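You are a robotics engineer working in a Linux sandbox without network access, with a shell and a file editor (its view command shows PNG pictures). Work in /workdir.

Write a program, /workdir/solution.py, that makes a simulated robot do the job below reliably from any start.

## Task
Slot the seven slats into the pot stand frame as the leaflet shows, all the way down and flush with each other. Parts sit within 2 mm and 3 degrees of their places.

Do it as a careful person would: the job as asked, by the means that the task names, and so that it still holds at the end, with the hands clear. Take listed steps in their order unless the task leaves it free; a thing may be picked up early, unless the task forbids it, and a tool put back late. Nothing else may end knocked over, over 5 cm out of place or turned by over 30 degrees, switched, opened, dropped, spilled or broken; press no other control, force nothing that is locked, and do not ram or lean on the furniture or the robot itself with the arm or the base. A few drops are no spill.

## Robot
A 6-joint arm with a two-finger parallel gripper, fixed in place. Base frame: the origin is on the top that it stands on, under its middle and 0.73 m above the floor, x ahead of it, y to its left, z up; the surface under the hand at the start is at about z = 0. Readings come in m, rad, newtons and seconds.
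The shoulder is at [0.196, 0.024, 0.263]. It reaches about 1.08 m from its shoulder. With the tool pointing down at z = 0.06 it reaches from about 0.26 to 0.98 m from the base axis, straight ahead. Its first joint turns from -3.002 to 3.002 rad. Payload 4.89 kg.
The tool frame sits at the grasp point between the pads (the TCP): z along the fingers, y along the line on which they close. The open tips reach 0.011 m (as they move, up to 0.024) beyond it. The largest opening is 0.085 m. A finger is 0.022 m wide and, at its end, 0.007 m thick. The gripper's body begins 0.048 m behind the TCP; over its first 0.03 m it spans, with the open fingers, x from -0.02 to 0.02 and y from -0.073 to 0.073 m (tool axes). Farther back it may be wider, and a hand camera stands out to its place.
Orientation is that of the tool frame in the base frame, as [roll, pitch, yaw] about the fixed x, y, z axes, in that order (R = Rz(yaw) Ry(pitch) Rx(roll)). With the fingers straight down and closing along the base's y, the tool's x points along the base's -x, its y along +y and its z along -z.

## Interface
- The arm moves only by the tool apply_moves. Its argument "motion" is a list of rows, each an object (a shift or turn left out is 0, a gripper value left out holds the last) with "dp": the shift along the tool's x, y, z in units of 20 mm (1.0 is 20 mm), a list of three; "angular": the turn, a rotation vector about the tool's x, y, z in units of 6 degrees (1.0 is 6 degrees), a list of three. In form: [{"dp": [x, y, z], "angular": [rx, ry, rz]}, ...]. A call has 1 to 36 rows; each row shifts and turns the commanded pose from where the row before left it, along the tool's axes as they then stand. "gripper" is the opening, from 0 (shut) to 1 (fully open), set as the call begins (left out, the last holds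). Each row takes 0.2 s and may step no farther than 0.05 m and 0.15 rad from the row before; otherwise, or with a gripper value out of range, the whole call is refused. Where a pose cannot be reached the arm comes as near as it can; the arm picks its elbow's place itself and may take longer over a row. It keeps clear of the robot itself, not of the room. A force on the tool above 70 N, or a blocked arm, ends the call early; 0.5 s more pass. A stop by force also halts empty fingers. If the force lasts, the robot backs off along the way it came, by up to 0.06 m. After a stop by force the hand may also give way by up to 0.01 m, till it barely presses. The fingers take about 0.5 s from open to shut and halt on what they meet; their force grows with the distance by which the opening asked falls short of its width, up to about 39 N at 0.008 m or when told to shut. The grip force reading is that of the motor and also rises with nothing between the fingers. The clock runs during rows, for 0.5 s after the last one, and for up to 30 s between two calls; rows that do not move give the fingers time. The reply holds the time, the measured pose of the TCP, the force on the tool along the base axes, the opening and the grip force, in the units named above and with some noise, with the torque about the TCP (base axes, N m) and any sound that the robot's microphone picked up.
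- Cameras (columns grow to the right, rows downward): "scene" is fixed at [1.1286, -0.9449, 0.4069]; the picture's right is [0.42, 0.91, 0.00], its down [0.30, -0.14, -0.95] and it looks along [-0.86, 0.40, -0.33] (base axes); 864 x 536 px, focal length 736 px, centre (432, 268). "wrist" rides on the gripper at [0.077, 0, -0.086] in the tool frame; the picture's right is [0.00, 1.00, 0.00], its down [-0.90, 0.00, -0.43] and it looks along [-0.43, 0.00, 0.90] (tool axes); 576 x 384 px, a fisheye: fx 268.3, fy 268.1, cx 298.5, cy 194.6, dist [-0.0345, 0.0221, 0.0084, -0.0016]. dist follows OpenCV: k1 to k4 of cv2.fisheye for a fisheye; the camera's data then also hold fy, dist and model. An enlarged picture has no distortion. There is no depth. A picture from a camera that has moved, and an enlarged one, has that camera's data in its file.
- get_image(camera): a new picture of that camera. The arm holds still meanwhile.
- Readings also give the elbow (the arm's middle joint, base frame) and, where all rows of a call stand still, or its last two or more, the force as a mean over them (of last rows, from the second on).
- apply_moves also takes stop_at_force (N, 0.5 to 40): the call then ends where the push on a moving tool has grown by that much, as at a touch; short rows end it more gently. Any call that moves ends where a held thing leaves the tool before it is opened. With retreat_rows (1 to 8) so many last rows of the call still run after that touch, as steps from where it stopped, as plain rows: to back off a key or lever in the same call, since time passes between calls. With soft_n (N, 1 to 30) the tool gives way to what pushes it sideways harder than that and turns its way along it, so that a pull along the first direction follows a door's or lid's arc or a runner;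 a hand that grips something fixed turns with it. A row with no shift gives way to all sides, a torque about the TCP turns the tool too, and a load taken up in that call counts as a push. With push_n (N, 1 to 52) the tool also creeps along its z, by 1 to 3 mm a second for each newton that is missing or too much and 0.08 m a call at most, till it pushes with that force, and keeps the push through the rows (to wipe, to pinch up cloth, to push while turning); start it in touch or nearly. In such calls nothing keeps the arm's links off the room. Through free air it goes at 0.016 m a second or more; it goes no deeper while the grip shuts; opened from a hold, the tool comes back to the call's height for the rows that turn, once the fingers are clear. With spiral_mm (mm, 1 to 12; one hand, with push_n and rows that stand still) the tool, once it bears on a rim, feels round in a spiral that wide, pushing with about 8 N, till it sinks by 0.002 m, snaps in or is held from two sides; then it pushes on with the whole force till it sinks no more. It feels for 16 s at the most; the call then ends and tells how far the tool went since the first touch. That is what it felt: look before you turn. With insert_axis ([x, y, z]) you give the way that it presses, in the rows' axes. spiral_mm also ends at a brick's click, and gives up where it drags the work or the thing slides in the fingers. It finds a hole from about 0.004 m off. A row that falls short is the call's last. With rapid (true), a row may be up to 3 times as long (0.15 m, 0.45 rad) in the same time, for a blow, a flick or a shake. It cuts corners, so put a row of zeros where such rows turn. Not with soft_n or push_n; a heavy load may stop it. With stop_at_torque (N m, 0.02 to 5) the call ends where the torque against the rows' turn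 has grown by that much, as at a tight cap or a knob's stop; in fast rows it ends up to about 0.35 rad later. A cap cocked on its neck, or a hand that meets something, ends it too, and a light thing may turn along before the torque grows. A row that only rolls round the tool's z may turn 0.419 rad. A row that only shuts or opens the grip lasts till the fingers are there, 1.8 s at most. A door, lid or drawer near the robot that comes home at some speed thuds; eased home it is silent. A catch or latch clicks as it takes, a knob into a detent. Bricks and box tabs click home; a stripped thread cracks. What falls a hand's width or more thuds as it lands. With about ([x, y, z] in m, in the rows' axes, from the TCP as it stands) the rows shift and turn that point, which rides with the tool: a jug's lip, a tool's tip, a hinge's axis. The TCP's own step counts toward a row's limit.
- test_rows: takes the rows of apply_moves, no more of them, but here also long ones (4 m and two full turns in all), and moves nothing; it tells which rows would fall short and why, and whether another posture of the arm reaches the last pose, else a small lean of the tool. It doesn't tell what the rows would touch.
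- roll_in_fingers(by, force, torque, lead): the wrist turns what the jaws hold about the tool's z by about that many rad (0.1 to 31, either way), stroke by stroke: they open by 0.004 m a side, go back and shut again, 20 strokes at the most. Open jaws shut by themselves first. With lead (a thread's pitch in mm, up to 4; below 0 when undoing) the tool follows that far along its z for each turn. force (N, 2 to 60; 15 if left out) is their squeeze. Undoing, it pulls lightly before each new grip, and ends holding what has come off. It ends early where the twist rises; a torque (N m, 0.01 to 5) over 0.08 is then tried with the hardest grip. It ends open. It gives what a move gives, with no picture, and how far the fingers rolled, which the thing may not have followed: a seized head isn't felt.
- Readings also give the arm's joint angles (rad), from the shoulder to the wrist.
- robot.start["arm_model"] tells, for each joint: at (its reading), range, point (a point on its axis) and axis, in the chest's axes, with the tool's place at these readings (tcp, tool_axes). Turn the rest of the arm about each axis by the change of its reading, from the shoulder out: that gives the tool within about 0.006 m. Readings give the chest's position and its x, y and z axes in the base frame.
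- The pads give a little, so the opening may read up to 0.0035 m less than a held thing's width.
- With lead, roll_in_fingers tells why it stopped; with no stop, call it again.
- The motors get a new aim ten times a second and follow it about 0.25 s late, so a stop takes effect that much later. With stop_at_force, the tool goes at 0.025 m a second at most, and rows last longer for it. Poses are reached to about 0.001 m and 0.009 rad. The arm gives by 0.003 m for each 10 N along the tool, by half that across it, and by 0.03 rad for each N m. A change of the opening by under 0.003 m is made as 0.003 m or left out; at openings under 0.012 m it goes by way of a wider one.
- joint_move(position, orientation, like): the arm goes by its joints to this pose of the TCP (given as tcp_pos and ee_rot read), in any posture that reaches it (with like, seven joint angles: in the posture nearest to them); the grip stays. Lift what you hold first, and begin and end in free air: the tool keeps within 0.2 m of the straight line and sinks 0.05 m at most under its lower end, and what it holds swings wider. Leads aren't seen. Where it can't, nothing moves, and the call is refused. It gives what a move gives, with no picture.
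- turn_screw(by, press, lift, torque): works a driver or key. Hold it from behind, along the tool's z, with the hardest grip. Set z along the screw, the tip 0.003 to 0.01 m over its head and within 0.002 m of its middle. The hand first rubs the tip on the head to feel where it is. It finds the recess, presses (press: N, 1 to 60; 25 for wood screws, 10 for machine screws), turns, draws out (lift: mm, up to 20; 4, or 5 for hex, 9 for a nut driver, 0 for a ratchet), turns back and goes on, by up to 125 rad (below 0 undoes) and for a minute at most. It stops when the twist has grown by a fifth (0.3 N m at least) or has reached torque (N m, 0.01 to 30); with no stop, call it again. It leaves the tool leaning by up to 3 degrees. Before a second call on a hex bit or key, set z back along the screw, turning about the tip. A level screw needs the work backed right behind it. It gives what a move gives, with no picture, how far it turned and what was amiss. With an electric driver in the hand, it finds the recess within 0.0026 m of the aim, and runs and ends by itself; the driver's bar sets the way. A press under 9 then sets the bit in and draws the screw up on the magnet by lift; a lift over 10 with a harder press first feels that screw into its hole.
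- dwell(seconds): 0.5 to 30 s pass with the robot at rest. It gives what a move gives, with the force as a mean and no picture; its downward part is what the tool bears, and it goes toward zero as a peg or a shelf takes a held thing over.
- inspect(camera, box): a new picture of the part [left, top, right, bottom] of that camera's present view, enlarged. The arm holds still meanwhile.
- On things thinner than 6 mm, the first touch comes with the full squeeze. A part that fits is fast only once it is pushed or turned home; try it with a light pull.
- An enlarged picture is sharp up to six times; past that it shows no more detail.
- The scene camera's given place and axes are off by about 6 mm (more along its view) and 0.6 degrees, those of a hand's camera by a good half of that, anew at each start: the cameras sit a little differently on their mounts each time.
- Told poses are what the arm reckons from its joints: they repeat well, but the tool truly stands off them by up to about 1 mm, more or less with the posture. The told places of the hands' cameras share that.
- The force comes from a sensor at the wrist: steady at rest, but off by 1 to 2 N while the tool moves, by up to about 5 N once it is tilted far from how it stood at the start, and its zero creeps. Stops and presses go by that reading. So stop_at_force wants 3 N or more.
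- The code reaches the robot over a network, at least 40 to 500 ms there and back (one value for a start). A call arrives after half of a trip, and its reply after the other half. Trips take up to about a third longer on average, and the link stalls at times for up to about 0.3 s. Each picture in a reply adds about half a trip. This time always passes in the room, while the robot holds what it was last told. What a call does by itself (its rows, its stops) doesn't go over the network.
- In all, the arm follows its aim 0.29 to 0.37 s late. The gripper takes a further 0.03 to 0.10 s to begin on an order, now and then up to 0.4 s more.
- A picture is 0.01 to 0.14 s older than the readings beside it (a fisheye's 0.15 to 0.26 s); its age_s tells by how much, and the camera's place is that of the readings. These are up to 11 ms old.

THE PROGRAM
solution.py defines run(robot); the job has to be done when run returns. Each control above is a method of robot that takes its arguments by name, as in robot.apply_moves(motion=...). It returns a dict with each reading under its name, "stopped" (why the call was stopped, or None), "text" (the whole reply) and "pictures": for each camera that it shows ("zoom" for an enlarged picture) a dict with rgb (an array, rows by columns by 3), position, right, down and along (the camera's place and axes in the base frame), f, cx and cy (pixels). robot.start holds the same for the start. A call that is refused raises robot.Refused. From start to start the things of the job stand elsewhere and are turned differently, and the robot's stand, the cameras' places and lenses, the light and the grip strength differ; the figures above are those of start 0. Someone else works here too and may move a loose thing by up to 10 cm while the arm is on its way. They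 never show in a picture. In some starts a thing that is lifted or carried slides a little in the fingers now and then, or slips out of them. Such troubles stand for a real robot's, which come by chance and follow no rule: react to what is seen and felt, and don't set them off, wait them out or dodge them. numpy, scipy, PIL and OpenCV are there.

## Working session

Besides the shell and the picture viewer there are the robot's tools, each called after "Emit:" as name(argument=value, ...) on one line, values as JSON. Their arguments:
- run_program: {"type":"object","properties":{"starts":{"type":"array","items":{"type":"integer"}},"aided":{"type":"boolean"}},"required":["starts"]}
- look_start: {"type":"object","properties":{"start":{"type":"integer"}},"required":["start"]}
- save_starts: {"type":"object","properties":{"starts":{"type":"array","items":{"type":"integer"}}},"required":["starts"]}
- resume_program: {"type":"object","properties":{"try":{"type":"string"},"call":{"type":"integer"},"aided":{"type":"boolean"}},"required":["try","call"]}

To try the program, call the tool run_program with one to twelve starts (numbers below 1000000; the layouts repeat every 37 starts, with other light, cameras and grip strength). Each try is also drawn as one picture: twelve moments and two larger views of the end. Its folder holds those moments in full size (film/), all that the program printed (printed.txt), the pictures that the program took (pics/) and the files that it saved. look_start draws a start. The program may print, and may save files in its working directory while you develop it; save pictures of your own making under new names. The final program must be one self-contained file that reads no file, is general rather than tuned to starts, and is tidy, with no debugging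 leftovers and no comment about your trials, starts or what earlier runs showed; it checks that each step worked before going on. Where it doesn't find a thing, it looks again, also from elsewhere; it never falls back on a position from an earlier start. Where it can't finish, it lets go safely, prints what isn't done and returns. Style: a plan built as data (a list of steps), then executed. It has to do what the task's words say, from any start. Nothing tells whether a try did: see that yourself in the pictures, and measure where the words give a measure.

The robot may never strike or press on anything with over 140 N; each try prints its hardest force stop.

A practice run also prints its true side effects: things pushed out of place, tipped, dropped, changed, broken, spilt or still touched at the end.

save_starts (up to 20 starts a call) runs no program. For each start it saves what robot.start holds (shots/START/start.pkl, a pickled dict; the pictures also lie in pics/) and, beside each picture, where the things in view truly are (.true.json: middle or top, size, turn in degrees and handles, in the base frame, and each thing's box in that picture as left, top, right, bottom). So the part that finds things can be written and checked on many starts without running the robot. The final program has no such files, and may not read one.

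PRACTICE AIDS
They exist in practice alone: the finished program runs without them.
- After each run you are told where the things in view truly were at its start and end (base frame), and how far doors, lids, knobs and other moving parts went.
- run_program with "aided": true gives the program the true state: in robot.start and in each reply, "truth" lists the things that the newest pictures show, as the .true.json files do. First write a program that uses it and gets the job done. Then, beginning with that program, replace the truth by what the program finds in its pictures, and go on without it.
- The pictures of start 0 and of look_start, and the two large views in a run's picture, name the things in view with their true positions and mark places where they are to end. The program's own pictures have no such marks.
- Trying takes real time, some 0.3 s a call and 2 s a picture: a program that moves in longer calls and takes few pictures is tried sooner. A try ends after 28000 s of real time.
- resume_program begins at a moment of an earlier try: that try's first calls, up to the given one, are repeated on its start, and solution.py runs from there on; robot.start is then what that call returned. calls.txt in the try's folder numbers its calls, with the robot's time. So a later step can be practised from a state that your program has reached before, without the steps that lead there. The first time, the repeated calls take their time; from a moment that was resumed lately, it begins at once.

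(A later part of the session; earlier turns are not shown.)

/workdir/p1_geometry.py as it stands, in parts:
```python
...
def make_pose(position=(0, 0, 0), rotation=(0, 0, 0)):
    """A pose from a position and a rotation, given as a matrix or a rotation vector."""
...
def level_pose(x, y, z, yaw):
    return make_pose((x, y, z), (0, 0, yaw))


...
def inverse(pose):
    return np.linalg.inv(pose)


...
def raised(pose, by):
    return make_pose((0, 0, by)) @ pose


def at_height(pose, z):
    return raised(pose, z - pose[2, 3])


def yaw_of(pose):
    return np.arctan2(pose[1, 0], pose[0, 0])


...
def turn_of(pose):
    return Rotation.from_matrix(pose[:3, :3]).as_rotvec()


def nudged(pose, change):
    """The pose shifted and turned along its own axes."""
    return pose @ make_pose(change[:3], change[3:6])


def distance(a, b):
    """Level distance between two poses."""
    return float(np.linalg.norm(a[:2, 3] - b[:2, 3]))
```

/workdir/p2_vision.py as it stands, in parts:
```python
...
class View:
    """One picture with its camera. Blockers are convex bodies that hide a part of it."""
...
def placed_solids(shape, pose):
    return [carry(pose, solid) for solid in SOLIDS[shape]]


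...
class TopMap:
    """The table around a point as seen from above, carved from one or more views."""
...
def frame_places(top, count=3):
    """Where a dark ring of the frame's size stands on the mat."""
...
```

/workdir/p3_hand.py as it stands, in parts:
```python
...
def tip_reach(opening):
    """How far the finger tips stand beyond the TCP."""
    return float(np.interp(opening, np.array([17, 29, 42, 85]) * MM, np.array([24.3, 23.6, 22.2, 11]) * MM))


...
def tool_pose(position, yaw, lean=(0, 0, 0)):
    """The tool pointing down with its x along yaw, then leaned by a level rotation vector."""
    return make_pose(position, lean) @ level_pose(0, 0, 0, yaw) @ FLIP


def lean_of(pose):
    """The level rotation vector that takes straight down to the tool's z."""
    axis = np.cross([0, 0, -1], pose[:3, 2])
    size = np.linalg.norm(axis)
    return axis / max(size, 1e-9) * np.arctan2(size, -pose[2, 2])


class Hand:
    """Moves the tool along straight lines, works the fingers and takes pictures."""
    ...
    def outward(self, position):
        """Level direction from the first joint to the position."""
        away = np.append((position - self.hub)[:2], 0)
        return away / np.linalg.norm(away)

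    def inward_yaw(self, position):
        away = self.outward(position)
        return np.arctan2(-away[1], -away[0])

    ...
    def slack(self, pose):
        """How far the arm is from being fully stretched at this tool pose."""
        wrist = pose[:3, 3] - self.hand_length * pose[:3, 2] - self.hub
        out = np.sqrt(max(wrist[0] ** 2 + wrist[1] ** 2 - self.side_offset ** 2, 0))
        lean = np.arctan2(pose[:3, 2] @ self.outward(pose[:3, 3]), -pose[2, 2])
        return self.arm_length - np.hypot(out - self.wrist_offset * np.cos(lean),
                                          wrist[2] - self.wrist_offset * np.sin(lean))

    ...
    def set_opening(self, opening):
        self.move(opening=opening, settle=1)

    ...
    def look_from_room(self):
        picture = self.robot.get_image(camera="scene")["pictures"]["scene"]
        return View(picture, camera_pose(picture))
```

```bash
cd /workdir; cat > p4_job.py <<'EOF'
# ------------------------------------------------------------------ the job

class Trouble(Exception):
    """A step did not work out."""


Seat = namedtuple("Seat", "size colour offset")

HIGH = 0.34
CARRY = 0.09
HOVER = 44 * MM
BITE = {"long": 12 * MM, "short": 7.5 * MM}
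TIP = tip_reach(THICK)
IN_HAND = (6 * MM, 0.6 * MM, 2 * MM, 0.3 * DEG, 2 * DEG, 0.4 * DEG)


def seat_pose(frame, seat):
    if seat.size == "long":
        return frame @ level_pose(0, seat.offset, POCKET_FLOOR, 0)
    return frame @ level_pose(seat.offset, 0, POCKET_FLOOR, np.pi / 2)


class Job:
    def __init__(self, robot):
        self.hand = Hand(robot)
        self.frame = None
        self.table = None
        self.seated = {}

    def facing(self, position, twist=0.0):
        position = np.asarray(position, float)
        return tool_pose(position, self.hand.inward_yaw(position) + twist)

    def over_frame(self, height, twist, shift=(0, 0)):
        return self.facing([*(self.frame[:2, 3] + shift), height], twist)

    def reaching(self, point, axis, back):
        """The most upright tool pose in reach, back from the point, whose jaws lie along axis."""
        hand = self.hand
        out = hand.outward(point)
        axis = -axis if axis @ out > 0 else axis
        for lean in np.arange(0, 41) * DEG:
            z = out * np.sin(lean) - np.array([0, 0, np.cos(lean)])
            y = np.cross(z, axis)
            y /= np.linalg.norm(y)
            pose = make_pose(point - back * z, np.column_stack([np.cross(y, z), y, z]))
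            if hand.slack(pose) > 3 * MM:
                return pose
        raise Trouble("a slat lies out of reach")

    def find_frame(self):
        hand = self.hand
        hand.move(at_height(hand.aim, HIGH))
        room = TopMap([hand.look_from_room()], hand.hub, 1.1, 5 * MM, (3 * MM, 17 * MM))
        for _, place in frame_places(room):
            out = hand.outward(place[:3, 3])
            radius = np.clip(np.linalg.norm((place[:3, 3] - hand.hub)[:2]), 0.45, 0.82)
            hand.move(self.facing([*(hand.hub + radius * out)[:2], HIGH]), settle=3)
            view = hand.look()
            top = TopMap([view], hand.aim[:2, 3], 0.45, 3 * MM, (3 * MM, 17 * MM))
            score, guess = frame_places(top, 1)[0]
            fit = fit_part([view], "frame", "brown", guess, (20 * MM, 20 * MM, 5 * MM, 0, 0, 10 * DEG), 8 * MM)
            if score > 0.4 and fit.support > 0.6:
                self.frame = at_height(fit.pose, HEIGHT / 2)
                return
        raise Trouble("the frame was not found")

    def calibrate(self):
        hand = self.hand
        views = []
        for height, twist, shift, box in (
                (0.24, 0, (0, 0), None), (0.24, 115, (0, 0), None), (0.12, 115, (0, 0), WIDE_BOX),
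                (0.14, 0, (0.04, 0), WIDE_BOX), (0.14, 0, (-0.04, 0), WIDE_BOX),
                (0.12, -115, (0, 0), WIDE_BOX), (0.24, -115, (0, 0), None)):
            hand.move(self.over_frame(height, twist * DEG, shift), settle=3)
            views.append(hand.look(box))
        error, self.frame = fit_mount(views, self.frame)
        hand.mount = hand.mount @ error
        self.table = TopMap([v for v in views if v.fisheye is not None], self.frame[:2, 3], 0.46, 2 * MM)

    def travel(self, goal, **options):
        """Turn over the frame, where there is room, then go straight to the goal."""
        hand = self.hand
        middle = self.over_frame(max(CARRY, goal[2, 3]), 0)[:3, 3]
        hand.move(tool_pose(middle, yaw_of(hand.aim)), tool_pose(middle, yaw_of(goal)), goal, **options)

    def pick(self, seat):
        hand = self.hand
        places = [p for s, p in slat_places(self.table, seat.size, seat.colour) if s > 0.45
                  and all(distance(p, t) > 0.02 for t in self.taken)]
        guess = min(places, key=lambda p: distance(p, make_pose(hand.hub)))
        self.taken.append(guess)
        side = guess[:3, 1] * -np.sign(guess[:3, 1] @ hand.outward(guess[:3, 3]))
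        self.travel(self.reaching(guess[:3, 3] + 0.03 * side + [0, 0, 0.10], guess[:3, 0], 0), opening=FULL_OPENING, settle=3)
        view = hand.look(WIDE_BOX)
        top = TopMap([view], guess[:2, 3], 0.2, 2 * MM)
        score, guess = slat_places(top, seat.size, seat.colour, 1)[0]
        fit = fit_part([view], seat.size, seat.colour, guess)
        slat = fit.pose
        height = HEIGHT - BITE[seat.size]
        grasp = self.reaching(np.append(slat[:2, 3], height), slat[:3, 0], TIP)
        lean = np.linalg.norm(lean_of(grasp))
        opening = 21 * MM + 10 * MM * np.sin(lean)
        height = max(height, 1.5 * MM + (opening / 2 + 7 * MM) * abs(grasp[2, 1]) + 11 * MM * abs(grasp[2, 0]))
        grasp = self.reaching(np.append(slat[:2, 3], height), slat[:3, 0], TIP)
        hand.move(nudged(grasp, [0, 0, -25 * MM, 0, 0, 0]), opening=opening, settle=1)
        hand.move(grasp, step=3 * MM, touch=5)
        hand.set_opening(0)
        if slat[:3, 0] @ grasp[:3, 0] < 0:
            slat = slat @ HALF_TURN
        held = inverse(hand.pose) @ slat
        pitch = np.arctan2(held[2, 0], held[0, 0])
        grip = make_pose(held[:3, 3] * [1, 0, 1], (0, -pitch, 0)) @ FLIP
        hand.move(raised(hand.aim, CARRY - hand.aim[2, 3]))
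        return grip

    def insert(self, seat, grip):
        hand = self.hand

        def tool_at(slat):
            options = [p @ inverse(grip) for p in (slat, slat @ HALF_TURN)]
            return min(options, key=lambda p: abs(hand.twist(p)))

        goal = tool_at(at_height(seat_pose(self.frame, seat), HOVER))
        self.travel(at_height(goal, CARRY))
        hand.move(goal, touch=5, settle=3)
        for attempt in range(3):
            view = hand.look(WIDE_BOX)
            others = [s for p, k in self.seated.items() for s in placed_solids(p.size, seat_pose(self.frame, p))]
            frame = fit_part([view], "frame", "brown", self.frame, (20 * MM, 20 * MM, MM, 0, 0, 10 * DEG), hidden=others)
            held = fit_part([view], seat.size, seat.colour, hand.pose @ grip, IN_HAND)
            grip = inverse(hand.pose) @ held.pose
            self.frame = frame.pose
            home = seat_pose(self.frame, seat)
            if home[:3, 0] @ held.pose[:3, 0] < 0:
                home = home @ HALF_TURN
            goal = at_height(home, HOVER) @ inverse(grip)
            hand.move(goal, settle=2)
            end = home @ inverse(grip)
            floor = home[2, 3] + HEIGHT / 2 + MM + TIP
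            bottom = at_height(end, max(end[2, 3], floor) if seat.size == "short" else end[2, 3] - 3 * MM)
            hand.move(raised(goal, -4 * MM if seat.size == "short" else -11 * MM), step=2 * MM, touch=5)
            hand.move(bottom, step=MM, touch=6)
            short = hand.pose[2, 3] - max(bottom[2, 3], end[2, 3])
            print("short", short / MM)
            if short < 1.2 * MM:
                break
            hand.move(goal, step=3 * MM, settle=3)
        hand.set_opening(19 * MM)
        hand.move(raised(hand.aim, 25 * MM), step=8 * MM, settle=2)
        view = hand.look(WIDE_BOX)
        fit_part([view], seat.size, seat.colour, home, (2 * MM, 2 * MM, 5 * MM, 0, 3 * DEG, 2 * DEG))
        press = tool_pose(home[:3, 3] + [0, 0, HEIGHT / 2 + tip_reach(0)], yaw_of(hand.aim))
        hand.move(raised(press, 14 * MM), opening=0, settle=1)
        hand.move(raised(press, -5 * MM), step=1.5 * MM, touch=8)
        print("pressed", (hand.pose[2, 3] - press[2, 3]) / MM)
        hand.move(at_height(hand.aim, CARRY))
        self.seated[seat] = True

    def place(self, seat):
        self.insert(seat, self.pick(seat))

    def finish(self):
        self.hand.move(self.over_frame(0.12, self.hand.twist(self.hand.aim)), opening=FULL_OPENING, settle=3)
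        view = self.hand.look(WIDE_BOX)


PLAN = [
    (Job.find_frame,),
    (Job.calibrate,),
    (Job.place, Seat("long", "red", 0)),
    (Job.place, Seat("long", "pale", PITCH)),
    (Job.place, Seat("long", "pale", -PITCH)),
    (Job.place, Seat("short", "pale", PITCH / 2)),
    (Job.place, Seat("short", "pale", -PITCH / 2)),
    (Job.place, Seat("short", "red", 1.5 * PITCH)),
    (Job.place, Seat("short", "red", -1.5 * PITCH)),
    (Job.finish,),
]


def run(robot):
    job = Job(robot)
    job.taken = []
    for action, *arguments in PLAN:
        action(job, *arguments)
EOF
cat > hooks.py <<'EOF'


# ---- development hooks (not in the final file)
import pickle, sys, traceback
np.set_printoptions(suppress=True,precision=2,linewidth=200)
_LOG=open('log.txt','w'); _REC=[]
def _log(*a): print(*a,file=_LOG); _LOG.flush()
def _p6(T): return np.r_[T[:3,3]*1000,np.degrees(Rotation.from_matrix(T[:3,:3]).as_euler('xyz'))]
_print=print
def print(*a,**k):
    if 'file' not in k: _print('>>',*a,file=_LOG)
    _print(*a,**k)
def _who(n=2): return sys._getframe(n).f_code.co_name
_N=[0]
_move=Hand.move
def move(self,*g,**k):
    ok=_move(self,*g,**k); r=self.reading; _N[0]+=1
    e=''
    if g: d=inverse(g[-1])@self.pose; e=np.r_[d[:3,3]*1000,turn_of(d)/DEG]
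    t=r['text'].split('\n'); extra=[x[:110] for x in t if not any(x.startswith(w) for w in ('clock','tcp_pos','ee_rot','ft_force','moment','width','finger_force','joint','elbow','chest','mean'))]
    _log(f"  {r['clock']:.1f} {_who()} z={r['tcp_pos'][2]*1000:.1f} lean={np.linalg.norm(lean_of(self.pose))/DEG:.0f} err",e,'F',r['ft_force'],'M',r['moment'],'w',round(r['width']*1000,1),'' if ok else 'NOT-THERE',extra or '')
    return ok
Hand.move=move
_vi=View.__init__
def vi(self,picture,pose,blockers=()):
    _vi(self,picture,pose,blockers); self.n=len(_REC)
    pic={k:v for k,v in picture.items() if k!='rgb'}
    _REC.append(dict(pic=pic,jpg=cv2.imencode('.png',np.asarray(picture['rgb'])[...,::-1])[1],pose=pose,blockers=blockers,fits=[],who=_who(3)))
View.__init__=vi
_look=Hand.look
def look(self,box=None):
    v=_look(self,box); _REC[v.n].update(tool=self.pose,opening=self.opening,who=_who()); _log('  view',v.n,_who()); return v
Hand.look=look
_fit=fit_part
def fit_part(views,shape,colour,guess,*a,**k):
    f=_fit(views,shape,colour,guess,*a,**k)
    for v in views: _REC[v.n]['fits'].append((shape,colour,guess,a,k,f.pose,f.support))
    _log('    fit',_who(),shape,colour,'sup %.2f'%f.support,'n',sum(len(e.points) for e in f.edges),'at',_p6(f.pose),'chg',_p6(inverse(guess)@f.pose))
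    return f
_fm=fit_mount
def fit_mount(views,frame):
    m,f=_fm(views,frame); _log('  mount',_p6(m),'frame',_p6(f))
    for v in views: _REC[v.n]['pose']=v.pose
    return m,f
_sp=slat_places
def slat_places(top,size,colour,*a,**k):
    o=_sp(top,size,colour,*a,**k); _log('    places',size,colour,[(round(s,2),*[int(x) for x in _p6(p)[[0,1,5]]]) for s,p in o]); return o
_run=run
def run(robot):
    try: _run(robot)
    except Exception: _log(traceback.format_exc()); raise
    finally: pickle.dump(_REC,open('rec.pkl','wb'))
EOF
cat > build.sh <<'EOF'
#!/bin/bash
cd /workdir; cat p[0-9]_*.py > solution.py
[ "$1" = final ] || cat hooks.py >> solution.py
python3 -m py_compile solution.py && wc -l solution.py
EOF
chmod +x build.sh; ./build.sh
```

```text
785 solution.py
```

Emit:
run_program(starts=[0], aided=true)

```text
start 0: the program crashed; ended at 252 s after 106 calls; force stops 0; side effects: none; picture: runs/009_start0/film.png
truly, at the start (base frame, m): pot stand frame middle [0.314, -0.728, 0.01], turned 131.0 degrees; long pale slat middle [0.449, -0.855, 0.01], turned -141.0 degrees; long red slat middle [0.463, -0.767, 0.01], turned -141.0 degrees; long pale slat middle [0.5, -0.878, 0.01], turned -136.0 degrees; short red slat middle [0.205, -0.599, 0.01], turned 34.0 degrees; short pale slat middle [0.172, -0.481, 0.01], turned 140.0 degrees; short pale slat middle [0.278, -0.401, 0.01], turned -51.0 degrees; short red slat middle [0.394, -0.578, 0.01], turned 87.0 degrees; yellow network plug middle [0.099, -0.458, 0.007], turned -135.0 degrees; blue network plug middle [0.181, -0.362, 0.007], turned -135.0 degrees; pot stand leaflet middle [0.115, -0.842, 0.133], turned 136.0 degrees; black round plug middle [0.075, -0.316, 0.007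], turned -135.0 degrees
truly, at the end (base frame, m): pot stand frame middle [0.314, -0.73, 0.01], turned 131.0 degrees; long pale slat middle [0.341, -0.707, 0.018], turned -49.0 degrees; long red slat middle [0.463, -0.767, 0.01], turned -141.0 degrees; long pale slat middle [0.5, -0.878, 0.01], turned -136.0 degrees; short red slat middle [0.324, -0.742, 0.014], turned 131.0 degrees; short pale slat middle [0.302, -0.716, 0.022], turned 41.0 degrees; short pale slat middle [0.275, -0.741, 0.014], turned -50.0 degrees; short red slat middle [0.394, -0.578, 0.01], turned 87.0 degrees; pot stand leaflet middle [0.115, -0.842, 0.133], turned 136.0 degrees; yellow network plug middle [0.099, -0.458, 0.007], turned -135.0 degrees; blue network plug middle [0.181, -0.362, 0.007], turned -135.0 degrees
short -0.7438690672204387
pressed -4.717285614405091
short -1.333250547883788
pressed -4.705687835202949
short 7.1926132560095475
short 2.4344250639421334
short 7.47997496736736
pressed -0.03253463958707847
short 3.6694793435237614
short 1.1941122871102494
pressed 4.494112287110253
Traceback (most recent call last):
  File "solution.py", line 783, in run
    try: _run(robot)
         ~~~~^^^^^^^
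  File "solution.py", line 733, in run
    action(job, *arguments)
    ~~~~~~^^^^^^^^^^^^^^^^^
  File "solution.py", line 708, in place
    self.insert(seat, self.pick(seat))
                      ~~~~~~~~~^^^^^^
  File "solution.py", line 638, in pick
    guess = min(places, key=lambda p: distance(p, make_pose(hand.hub)))
ValueError: min() iterable argument is empty
```

```bash
cd /workdir && ls && cat p1_geometry.py p2_vision.py
```

```text
__pycache__
build.sh
col.py
dev.py
hooks.py
lib0.py
meas.py
p1_geometry.py
p2_vision.py
p3_hand.py
p4_job.py
pics
reach.py
runs
shots
solution.py
start0
t1.py
t2.py
t3.py
viz
"""Assemble the lattice pot stand: seven half-lapped slats go into a pocketed frame."""
import itertools
from collections import namedtuple

import cv2
import numpy as np
from scipy.spatial.transform import Rotation

MM = 0.001
DEG = np.pi / 180

# ------------------------------------------------------------------ the parts
# A part's own axes lie at its middle: x along its length, z up as it sits in the stand.

PITCH = 36 * MM
NOTCH = 13 * MM
HEIGHT = 20 * MM
THICK = 12 * MM
POCKET_FLOOR = 8 * MM
FRAME_OUTER = np.array([188, 152]) * MM
FRAME_INNER = np.array([148, 112]) * MM
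POCKET_REACH = 8 * MM
LENGTH = {"long": 163 * MM, "short": 127 * MM}
NOTCHES = {"long": PITCH * np.array([-1.5, -0.5, 0.5, 1.5]), "short": PITCH * np.array([-1, 0, 1])}
NOTCH_SIDE = {"long": 1, "short": -1}
SIGNS = np.array(list(itertools.product((-1, 1), repeat=3)))


def block(low, high, chamfer=0.0, bevel=0.0):
    """Corners of a box, chamfered in its x-z profile and bevelled along its y faces."""
    low, high = np.array(low, float), np.array(high, float)
    cuts = {(chamfer, bevel, 0), (0, bevel, chamfer), (chamfer, 0, bevel), (bevel, 0, chamfer)}
    return np.vstack([(low + high) / 2 + SIGNS * ((high - low) / 2 - cut) for cut in sorted(cuts)])


def spans_between(notches, half_length):
    """The stretches of a bar that its notches leave standing."""
    marks = [-half_length, *np.add.outer(notches, [-NOTCH / 2, NOTCH / 2]).ravel(), half_length]
    return list(zip(marks[::2], marks[1::2]))


def slat_solids(size):
    """A slat as convex pieces: its teeth and the back that joins them."""
    half, y, z = LENGTH[size] / 2, THICK / 2, HEIGHT / 2
    teeth = [block((a, -y, -z), (b, y, z), 1.2 * MM, 0.45 * MM)
             for a, b in spans_between(NOTCHES[size], half)]
    low, high = sorted((0, -NOTCH_SIDE[size] * z))
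    return teeth + [block((5 * MM - half, -y, low), (half - 5 * MM, y, high), 0, 0.45 * MM)]


def frame_solids():
    """The frame as its four walls."""
    (ox, oy), (ix, iy), z = FRAME_OUTER / 2, FRAME_INNER / 2, HEIGHT / 2
    return [block((ix, -oy, -z), (ox, oy, z)), block((-ox, -oy, -z), (-ix, oy, z)),
            block((-ox, iy, -z), (ox, oy, z)), block((-ox, -oy, -z), (ox, -iy, z))]


SOLIDS = {"long": slat_solids("long"), "short": slat_solids("short"), "frame": frame_solids()}


# ------------------------------------------------------------------ poses (4 x 4)

def make_pose(position=(0, 0, 0), rotation=(0, 0, 0)):
    """A pose from a position and a rotation, given as a matrix or a rotation vector."""
    rotation = np.asarray(rotation, float)
    pose = np.eye(4)
    pose[:3, :3] = rotation if rotation.ndim == 2 else Rotation.from_rotvec(rotation).as_matrix()
    pose[:3, 3] = position
    return pose


def level_pose(x, y, z, yaw):
    return make_pose((x, y, z), (0, 0, yaw))


HALF_TURN = level_pose(0, 0, 0, np.pi)
FLIP = make_pose(rotation=(np.pi, 0, 0))


def inverse(pose):
    return np.linalg.inv(pose)


def carry(pose, points):
    return np.asarray(points) @ pose[:3, :3].T + pose[:3, 3]


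def raised(pose, by):
    return make_pose((0, 0, by)) @ pose


def at_height(pose, z):
    return raised(pose, z - pose[2, 3])


def yaw_of(pose):
    return np.arctan2(pose[1, 0], pose[0, 0])


def wrap(angle, period=2 * np.pi):
    return (angle + period / 2) % period - period / 2


def turn_of(pose):
    return Rotation.from_matrix(pose[:3, :3]).as_rotvec()


def nudged(pose, change):
    """The pose shifted and turned along its own axes."""
    return pose @ make_pose(change[:3], change[3:6])


def distance(a, b):
    """Level distance between two poses."""
    return float(np.linalg.norm(a[:2, 3] - b[:2, 3]))


# ------------------------------------------------------------------ seeing

def ramp(value, start, end):
    return np.clip((value - start) / (end - start), 0, 1)


def colour_layers(rgb):
    """How much each pixel looks like the mat, the frame, a red or a pale slat.

    Hues are taken relative to the mat's, which cancels the camera's colour cast.
    """
    r, g, b = cv2.split(cv2.GaussianBlur(rgb, (0, 0), 0.8) + 4)
    warm, blue = np.log(r / g), np.log(b / g)
    greenish = (warm < -0.03) & (blue < 0.03) & (g > 50)
    mat_warm, mat_blue, mat_level = -0.13, -0.13, 140.0
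    if greenish.mean() > 0.02:
        mat_warm, mat_blue = np.median(warm[greenish]), np.median(blue[greenish])
        mat_level = np.median(g[greenish])
    warm, blue, level = warm - mat_warm, blue - mat_blue, g / mat_level
    redness = (np.exp(warm - 0.13) - 1) * level
    mat = ramp(warm, 0.15, 0.07) * ramp(warm + blue, 0.22, 0.12) * ramp(warm, -0.35, -0.25)
    pale = (ramp(warm, 0.08, 0.15) * ramp(warm, 0.75, 0.6) * ramp(level, 0.15, 0.25)
            * ramp(-blue - 0.5 * warm, -0.10, -0.02))
    red = np.maximum(ramp(warm, 0.55, 0.75), ramp(redness, 0.14, 0.30)) * (1 - pale)
    brown = (1 - mat) * (1 - pale * ramp(level, 0.45, 0.6)) * ramp(warm, 0.9, 0.7) * ramp(level, 1.1, 0.8)
    return {name: layer.astype(np.float32) for name, layer in
            dict(mat=mat, brown=brown, red=red, pale=pale).items()}


def camera_pose(picture):
    axes = np.column_stack([picture["right"], picture["down"], picture["along"]])
    return make_pose(picture["position"], Rotation.from_matrix(axes).as_matrix())


class View:
    """One picture with its camera. Blockers are convex bodies that hide a part of it."""

    def __init__(self, picture, pose, blockers=()):
        self.pose = pose
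        self.focal = np.array([picture["f"], picture.get("fy", picture["f"])])
        self.centre = np.array([picture["cx"], picture["cy"]]) - 0.5
        self.fisheye = picture.get("dist")
        self.rgb = np.asarray(picture["rgb"], np.float32)
        self.layers = colour_layers(self.rgb)
        self.clear = 1 - self.cover(blockers)
        if self.fisheye is not None:
            rows, columns = np.indices(self.clear.shape)
            self.clear *= np.hypot(columns - self.centre[0], rows - self.centre[1]) < self.focal[0]

    def project(self, points, pose=None):
        """Pixels of base-frame points; those behind the camera land outside the picture."""
        local = carry(inverse(self.pose if pose is None else pose), points)
        flat = local[..., :2] / np.maximum(local[..., 2:], 1e-4)
        if self.fisheye is not None:
            radius = np.maximum(np.linalg.norm(flat, axis=-1, keepdims=True), 1e-9)
            angle = np.arctan(radius)
            flat = flat / radius * angle * np.polyval([*self.fisheye[::-1], 1], angle ** 2)
        return np.clip(flat * self.focal + self.centre, -5000, 5000)

    def contains(self, pixels, margin=0):
        size = np.array(self.rgb.shape[1::-1]) - 1
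        return np.all((pixels >= margin) & (pixels <= size - margin), axis=-1)

    def layer_at(self, name, points):
        return sample(self.layers[name], self.project(points))

    def cover(self, bodies):
        """Mask of the pixels that the convex bodies (base-frame corners) cover."""
        mask = np.zeros(self.rgb.shape[:2], np.float32)
        for body in bodies:
            hull = cv2.convexHull(np.round(self.project(body) * 16).astype(np.int32))
            cv2.fillConvexPoly(mask, hull, 1, shift=4)
        return mask


def sample(image, pixels):
    """Bilinear values at the pixels; zero outside the picture."""
    pixels = np.asarray(pixels, np.float32)
    grid = pixels if pixels.ndim == 3 else pixels[None]
    values = cv2.remap(image, grid, None, cv2.INTER_LINEAR)
    return values if pixels.ndim == 3 else values[0]


def placed_solids(shape, pose):
    return [carry(pose, solid) for solid in SOLIDS[shape]]


Edges = namedtuple("Edges", "view points normals pixels")


def outline(view, shape, pose, hidden, spacing=4.0):
    """Points of the part's silhouette, in its own axes, with their outward picture normals."""
    points, normals = [np.zeros((0, 3))], [np.zeros((0, 2))]
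    for solid in SOLIDS[shape]:
        pixels = view.project(carry(pose, solid))
        hull = cv2.convexHull(pixels.astype(np.float32), returnPoints=False).ravel()
        for a, b in zip(hull, np.roll(hull, -1)):
            step = pixels[b] - pixels[a]
            length = np.linalg.norm(step)
            count = min(int((length - 2) / spacing), 120)
            if count > 0:
                share = (np.arange(count)[:, None] + 1) / (count + 1)
                points.append(solid[a] + share * (solid[b] - solid[a]))
                normals.append(np.tile([step[1] / length, -step[0] / length], (count, 1)))
    points, normals = np.vstack(points), np.vstack(normals)
    if not len(points):
        return points, normals
    pixels = view.project(carry(pose, points))
    beyond = view.clear * (1 - view.cover(placed_solids(shape, pose) + list(hidden)))
    keep = (view.contains(pixels, 5) & (sample(beyond, pixels + 3 * normals) > 0.7)
            & (sample(view.clear, pixels - 2 * normals) > 0.7))
    if shape == "frame":
        keep &= np.any(np.abs(points[:, :2]) > FRAME_OUTER / 2 - MM, axis=1)
    return points[keep], normals[keep]


def find_edges(view, shape, colour, pose, reach, hidden=()):
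    """Search across the silhouette, up to reach (m) each way, for where the part ends."""
    points, normals = outline(view, shape, pose, hidden)
    if not len(points):
        return Edges(view, points, normals, normals)
    depth = np.linalg.norm(pose[:3, 3] - view.pose[:3, 3])
    span = int(max(3, reach * view.focal[0] / depth)) + 4
    offsets = np.arange(-span, span + 0.1, 0.5)
    starts = view.project(carry(pose, points))
    lines = starts[:, None] + offsets[None, :, None] * normals[:, None]
    side = normals[:, None, ::-1] * [1, -1]

    def profile(image):
        return sum(sample(image, lines + k * side) for k in (-1, 0, 1)) / 3

    own = 1 - profile(view.layers["mat"])
    if shape != "frame":
        own = (own + profile(view.layers[colour])) / 2
    drop = np.zeros_like(own)
    drop[:, 6:-6] = (own[:, :-12] + own[:, 3:-9] - own[:, 9:-3] - own[:, 12:]) / 2
    rough = np.argmax(drop * (1 - 0.3 * np.abs(offsets) / span), axis=1)
    rows = np.arange(len(points))
    colours = profile(view.rgb)
    hue = colours - 0.75 * colours.mean(axis=2, keepdims=True)
    slope = np.zeros_like(own)
    slope[:, 1:-1] = np.sum((hue[:, 2:] - hue[:, :-2]) ** 2, axis=2)
    slope *= np.abs(np.arange(len(offsets)) - rough[:, None]) <= 5
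    weight = np.maximum(slope - 0.3 * slope.max(axis=1, keepdims=True), 0) + 1e-9
    found = (weight * offsets).sum(axis=1) / weight.sum(axis=1)
    pixels = starts + found[:, None] * normals
    keep = (drop[rows, rough] > 0.25) & view.contains(pixels, 5)
    return Edges(view, points[keep], normals[keep], pixels[keep])


def edge_errors(edges, pose, camera=None):
    """Pixels by which the model's silhouette lies outside the edges found."""
    pixels = edges.view.project(carry(pose, edges.points), camera)
    return np.sum((pixels - edges.pixels) * edges.normals, axis=1)


def robust_solve(errors, freedom, start, scale):
    """Least squares that discounts errors beyond scale, with priors of width freedom about zero."""
    freedom = np.asarray(freedom, float)
    values = np.array(start, float)
    free = np.flatnonzero(freedom > 0)
    for _ in range(3):
        error = errors(values)
        slopes = np.column_stack([(errors(values + 1e-5 * np.eye(len(values))[k]) - error) / 1e-5
                                  for k in free])
        step = np.zeros(len(free))
        for _ in range(6):
            weight = 1 / (1 + ((error + slopes @ step) / scale) ** 2) / (2 * scale) ** 2
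            normal = slopes.T @ (slopes * weight[:, None]) + np.diag(freedom[free] ** -2)
            step = -np.linalg.solve(normal, slopes.T @ (weight * error)
                                    + values[free] / freedom[free] ** 2)
        values[free] += step
    return values


Fit = namedtuple("Fit", "pose support edges")
ON_TABLE = (20 * MM, 20 * MM, 0, 0, 0, 10 * DEG)


def fit_part(views, shape, colour, guess, freedom=ON_TABLE, reach=6 * MM, hidden=()):
    """Move the part's model from the guess until its silhouette lies on the pictures' edges.

    The support is the share of the visible silhouette that agrees with an edge.
    """
    change = np.zeros(6)
    for share, scale in ((1, 3.0), (0.7, 1.5), (0.35, 0.8), (0, 0.5), (0, 0.4)):
        edges = [find_edges(view, shape, colour, nudged(guess, change), reach * share, hidden)
                 for view in views]
        if sum(len(e.points) for e in edges) < 12:
            return Fit(guess, 0.0, edges)
        change = robust_solve(
            lambda c: np.concatenate([edge_errors(e, nudged(guess, c)) for e in edges]),
            freedom, change, scale)
    pose = nudged(guess, change)
    agreeing = sum(np.sum(np.abs(edge_errors(e, pose)) < 1.3) for e in edges)
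    visible = sum(len(outline(view, shape, pose, hidden)[0]) for view in views)
    return Fit(pose, agreeing / max(visible, 1), edges)


def fit_mount(views, frame):
    """The hand camera's error on its mount, and the frame's pose, from several views of it."""
    told = [view.pose for view in views]
    values = np.zeros(12)
    freedom = [5 * MM] * 3 + [0.6 * DEG] * 3 + list(ON_TABLE)
    for reach, scale in ((10 * MM, 4.0), (5 * MM, 1.5), (2 * MM, 0.6), (0, 0.4)):
        edges = [find_edges(view, "frame", "brown", nudged(frame, values[6:]), reach)
                 for view in views]
        values = robust_solve(
            lambda v: np.concatenate([edge_errors(e, nudged(frame, v[6:]), nudged(camera, v))
                                      for e, camera in zip(edges, told)]), freedom, values, scale)
        for view, camera in zip(views, told):
            view.pose = nudged(camera, values)
    return nudged(np.eye(4), values), nudged(frame, values[6:])


class TopMap:
    """The table around a point as seen from above, carved from one or more views."""

    def __init__(self, views, centre, half_width, cell, heights=(2 * MM, 11 * MM)):
        ticks = np.arange(-half_width, half_width, cell)
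        x, y = np.meshgrid(centre[0] + ticks, centre[1] + ticks)
        self.origin, self.cell = np.array([x[0, 0], y[0, 0]]), cell
        self.layers = {name: np.zeros(x.shape, np.float32) for name in views[0].layers}
        self.seen = np.zeros(x.shape, np.float32)
        for view in views:
            pixels = [view.project(np.dstack([x, y, np.full_like(x, z)])) for z in heights]
            seen = np.min([sample(view.clear, p) for p in pixels], axis=0)
            self.seen += seen
            for name, layer in view.layers.items():
                merge = np.max if name == "mat" else np.min
                self.layers[name] += seen * merge([sample(layer, p) for p in pixels], axis=0)
        for layer in self.layers.values():
            layer /= np.maximum(self.seen, 1)

    def cells(self, points):
        return (np.asarray(points)[..., :2] - self.origin) / self.cell

    def search(self, template, count):
        """The best (score, pose) matches of a template, a list of (image, points).

        The score is the product of each image's mean at its points.
        """
        radius = int(max(np.linalg.norm(points, axis=1).max() for _, points in template) / self.cell) + 2
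        best = np.zeros(self.seen.shape, np.float32)
        best_yaw = np.zeros_like(best)
        for yaw in np.arange(0, np.pi, 4 * DEG):
            score = np.ones_like(best)
            for image, points in template:
                kernel = np.zeros((2 * radius + 1,) * 2, np.float32)
                turned = points @ level_pose(0, 0, 0, yaw)[:2, :2].T
                columns, rows = np.round(turned / self.cell).astype(int).T + radius
                np.add.at(kernel, (rows, columns), 1 / len(points))
                score *= cv2.filter2D(image, -1, kernel, borderType=cv2.BORDER_CONSTANT)
            best_yaw[score > best] = yaw
            best = np.maximum(best, score)
        places = []
        for _ in range(count):
            row, column = np.unravel_index(np.argmax(best), best.shape)
            x, y = self.origin + self.cell * np.array([column, row])
            places.append((float(best[row, column]), level_pose(x, y, HEIGHT / 2, best_yaw[row, column])))
            cv2.circle(best, (int(column), int(row)), int(18 * MM / self.cell), 0, -1)
        return places


def patch(x_range, y_range, step=2):
    """Points that fill a rectangle and its mirror images about both axes; ranges in mm."""
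    x, y = np.meshgrid(*[np.arange(low, high + 0.1, step) for low, high in (x_range, y_range)])
    points = np.column_stack([x.ravel(), y.ravel()]) * MM
    return np.vstack([points * signs for signs in itertools.product((-1, 1), repeat=2)])


def frame_places(top, count=3):
    """Where a dark ring of the frame's size stands on the mat."""
    (ox, oy), (ix, iy) = FRAME_OUTER / 2 / MM, FRAME_INNER / 2 / MM
    walls = np.vstack([patch((0, ox - 4), (iy + 8, oy - 4)), patch((ix + 8, ox - 4), (0, iy + 8))])
    around = np.vstack([patch((0, ox), (oy + 6, oy + 14)), patch((ox + 6, ox + 14), (0, oy))])
    hole = patch((0, ix - 6), (0, iy - 6), 4)
    brown, mat = top.layers["brown"], top.layers["mat"]
    return top.search([(brown, walls), (mat, around), (1 - brown, hole)], count)


def slat_places(top, size, colour, count=4):
    """Where a bar of the slat's colour and length lies, with other colours around it."""
    half = LENGTH[size] / 2 / MM
    tips = patch((half - 16, half - 4), (0, 2))
    body = np.vstack([patch((0, half - 4), (0, 2)), tips, tips])
    flanks, caps = patch((0, half), (17, 19)), patch((half + 6, half + 16), (0, 2))
    own = top.layers[colour]
    ground = np.maximum(top.layers["mat"], 0.6 * (1 - own) * (top.seen > 0.5)).astype(np.float32)
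    return top.search([(own, body), (ground, flanks), (1 - own, caps)], count)
```

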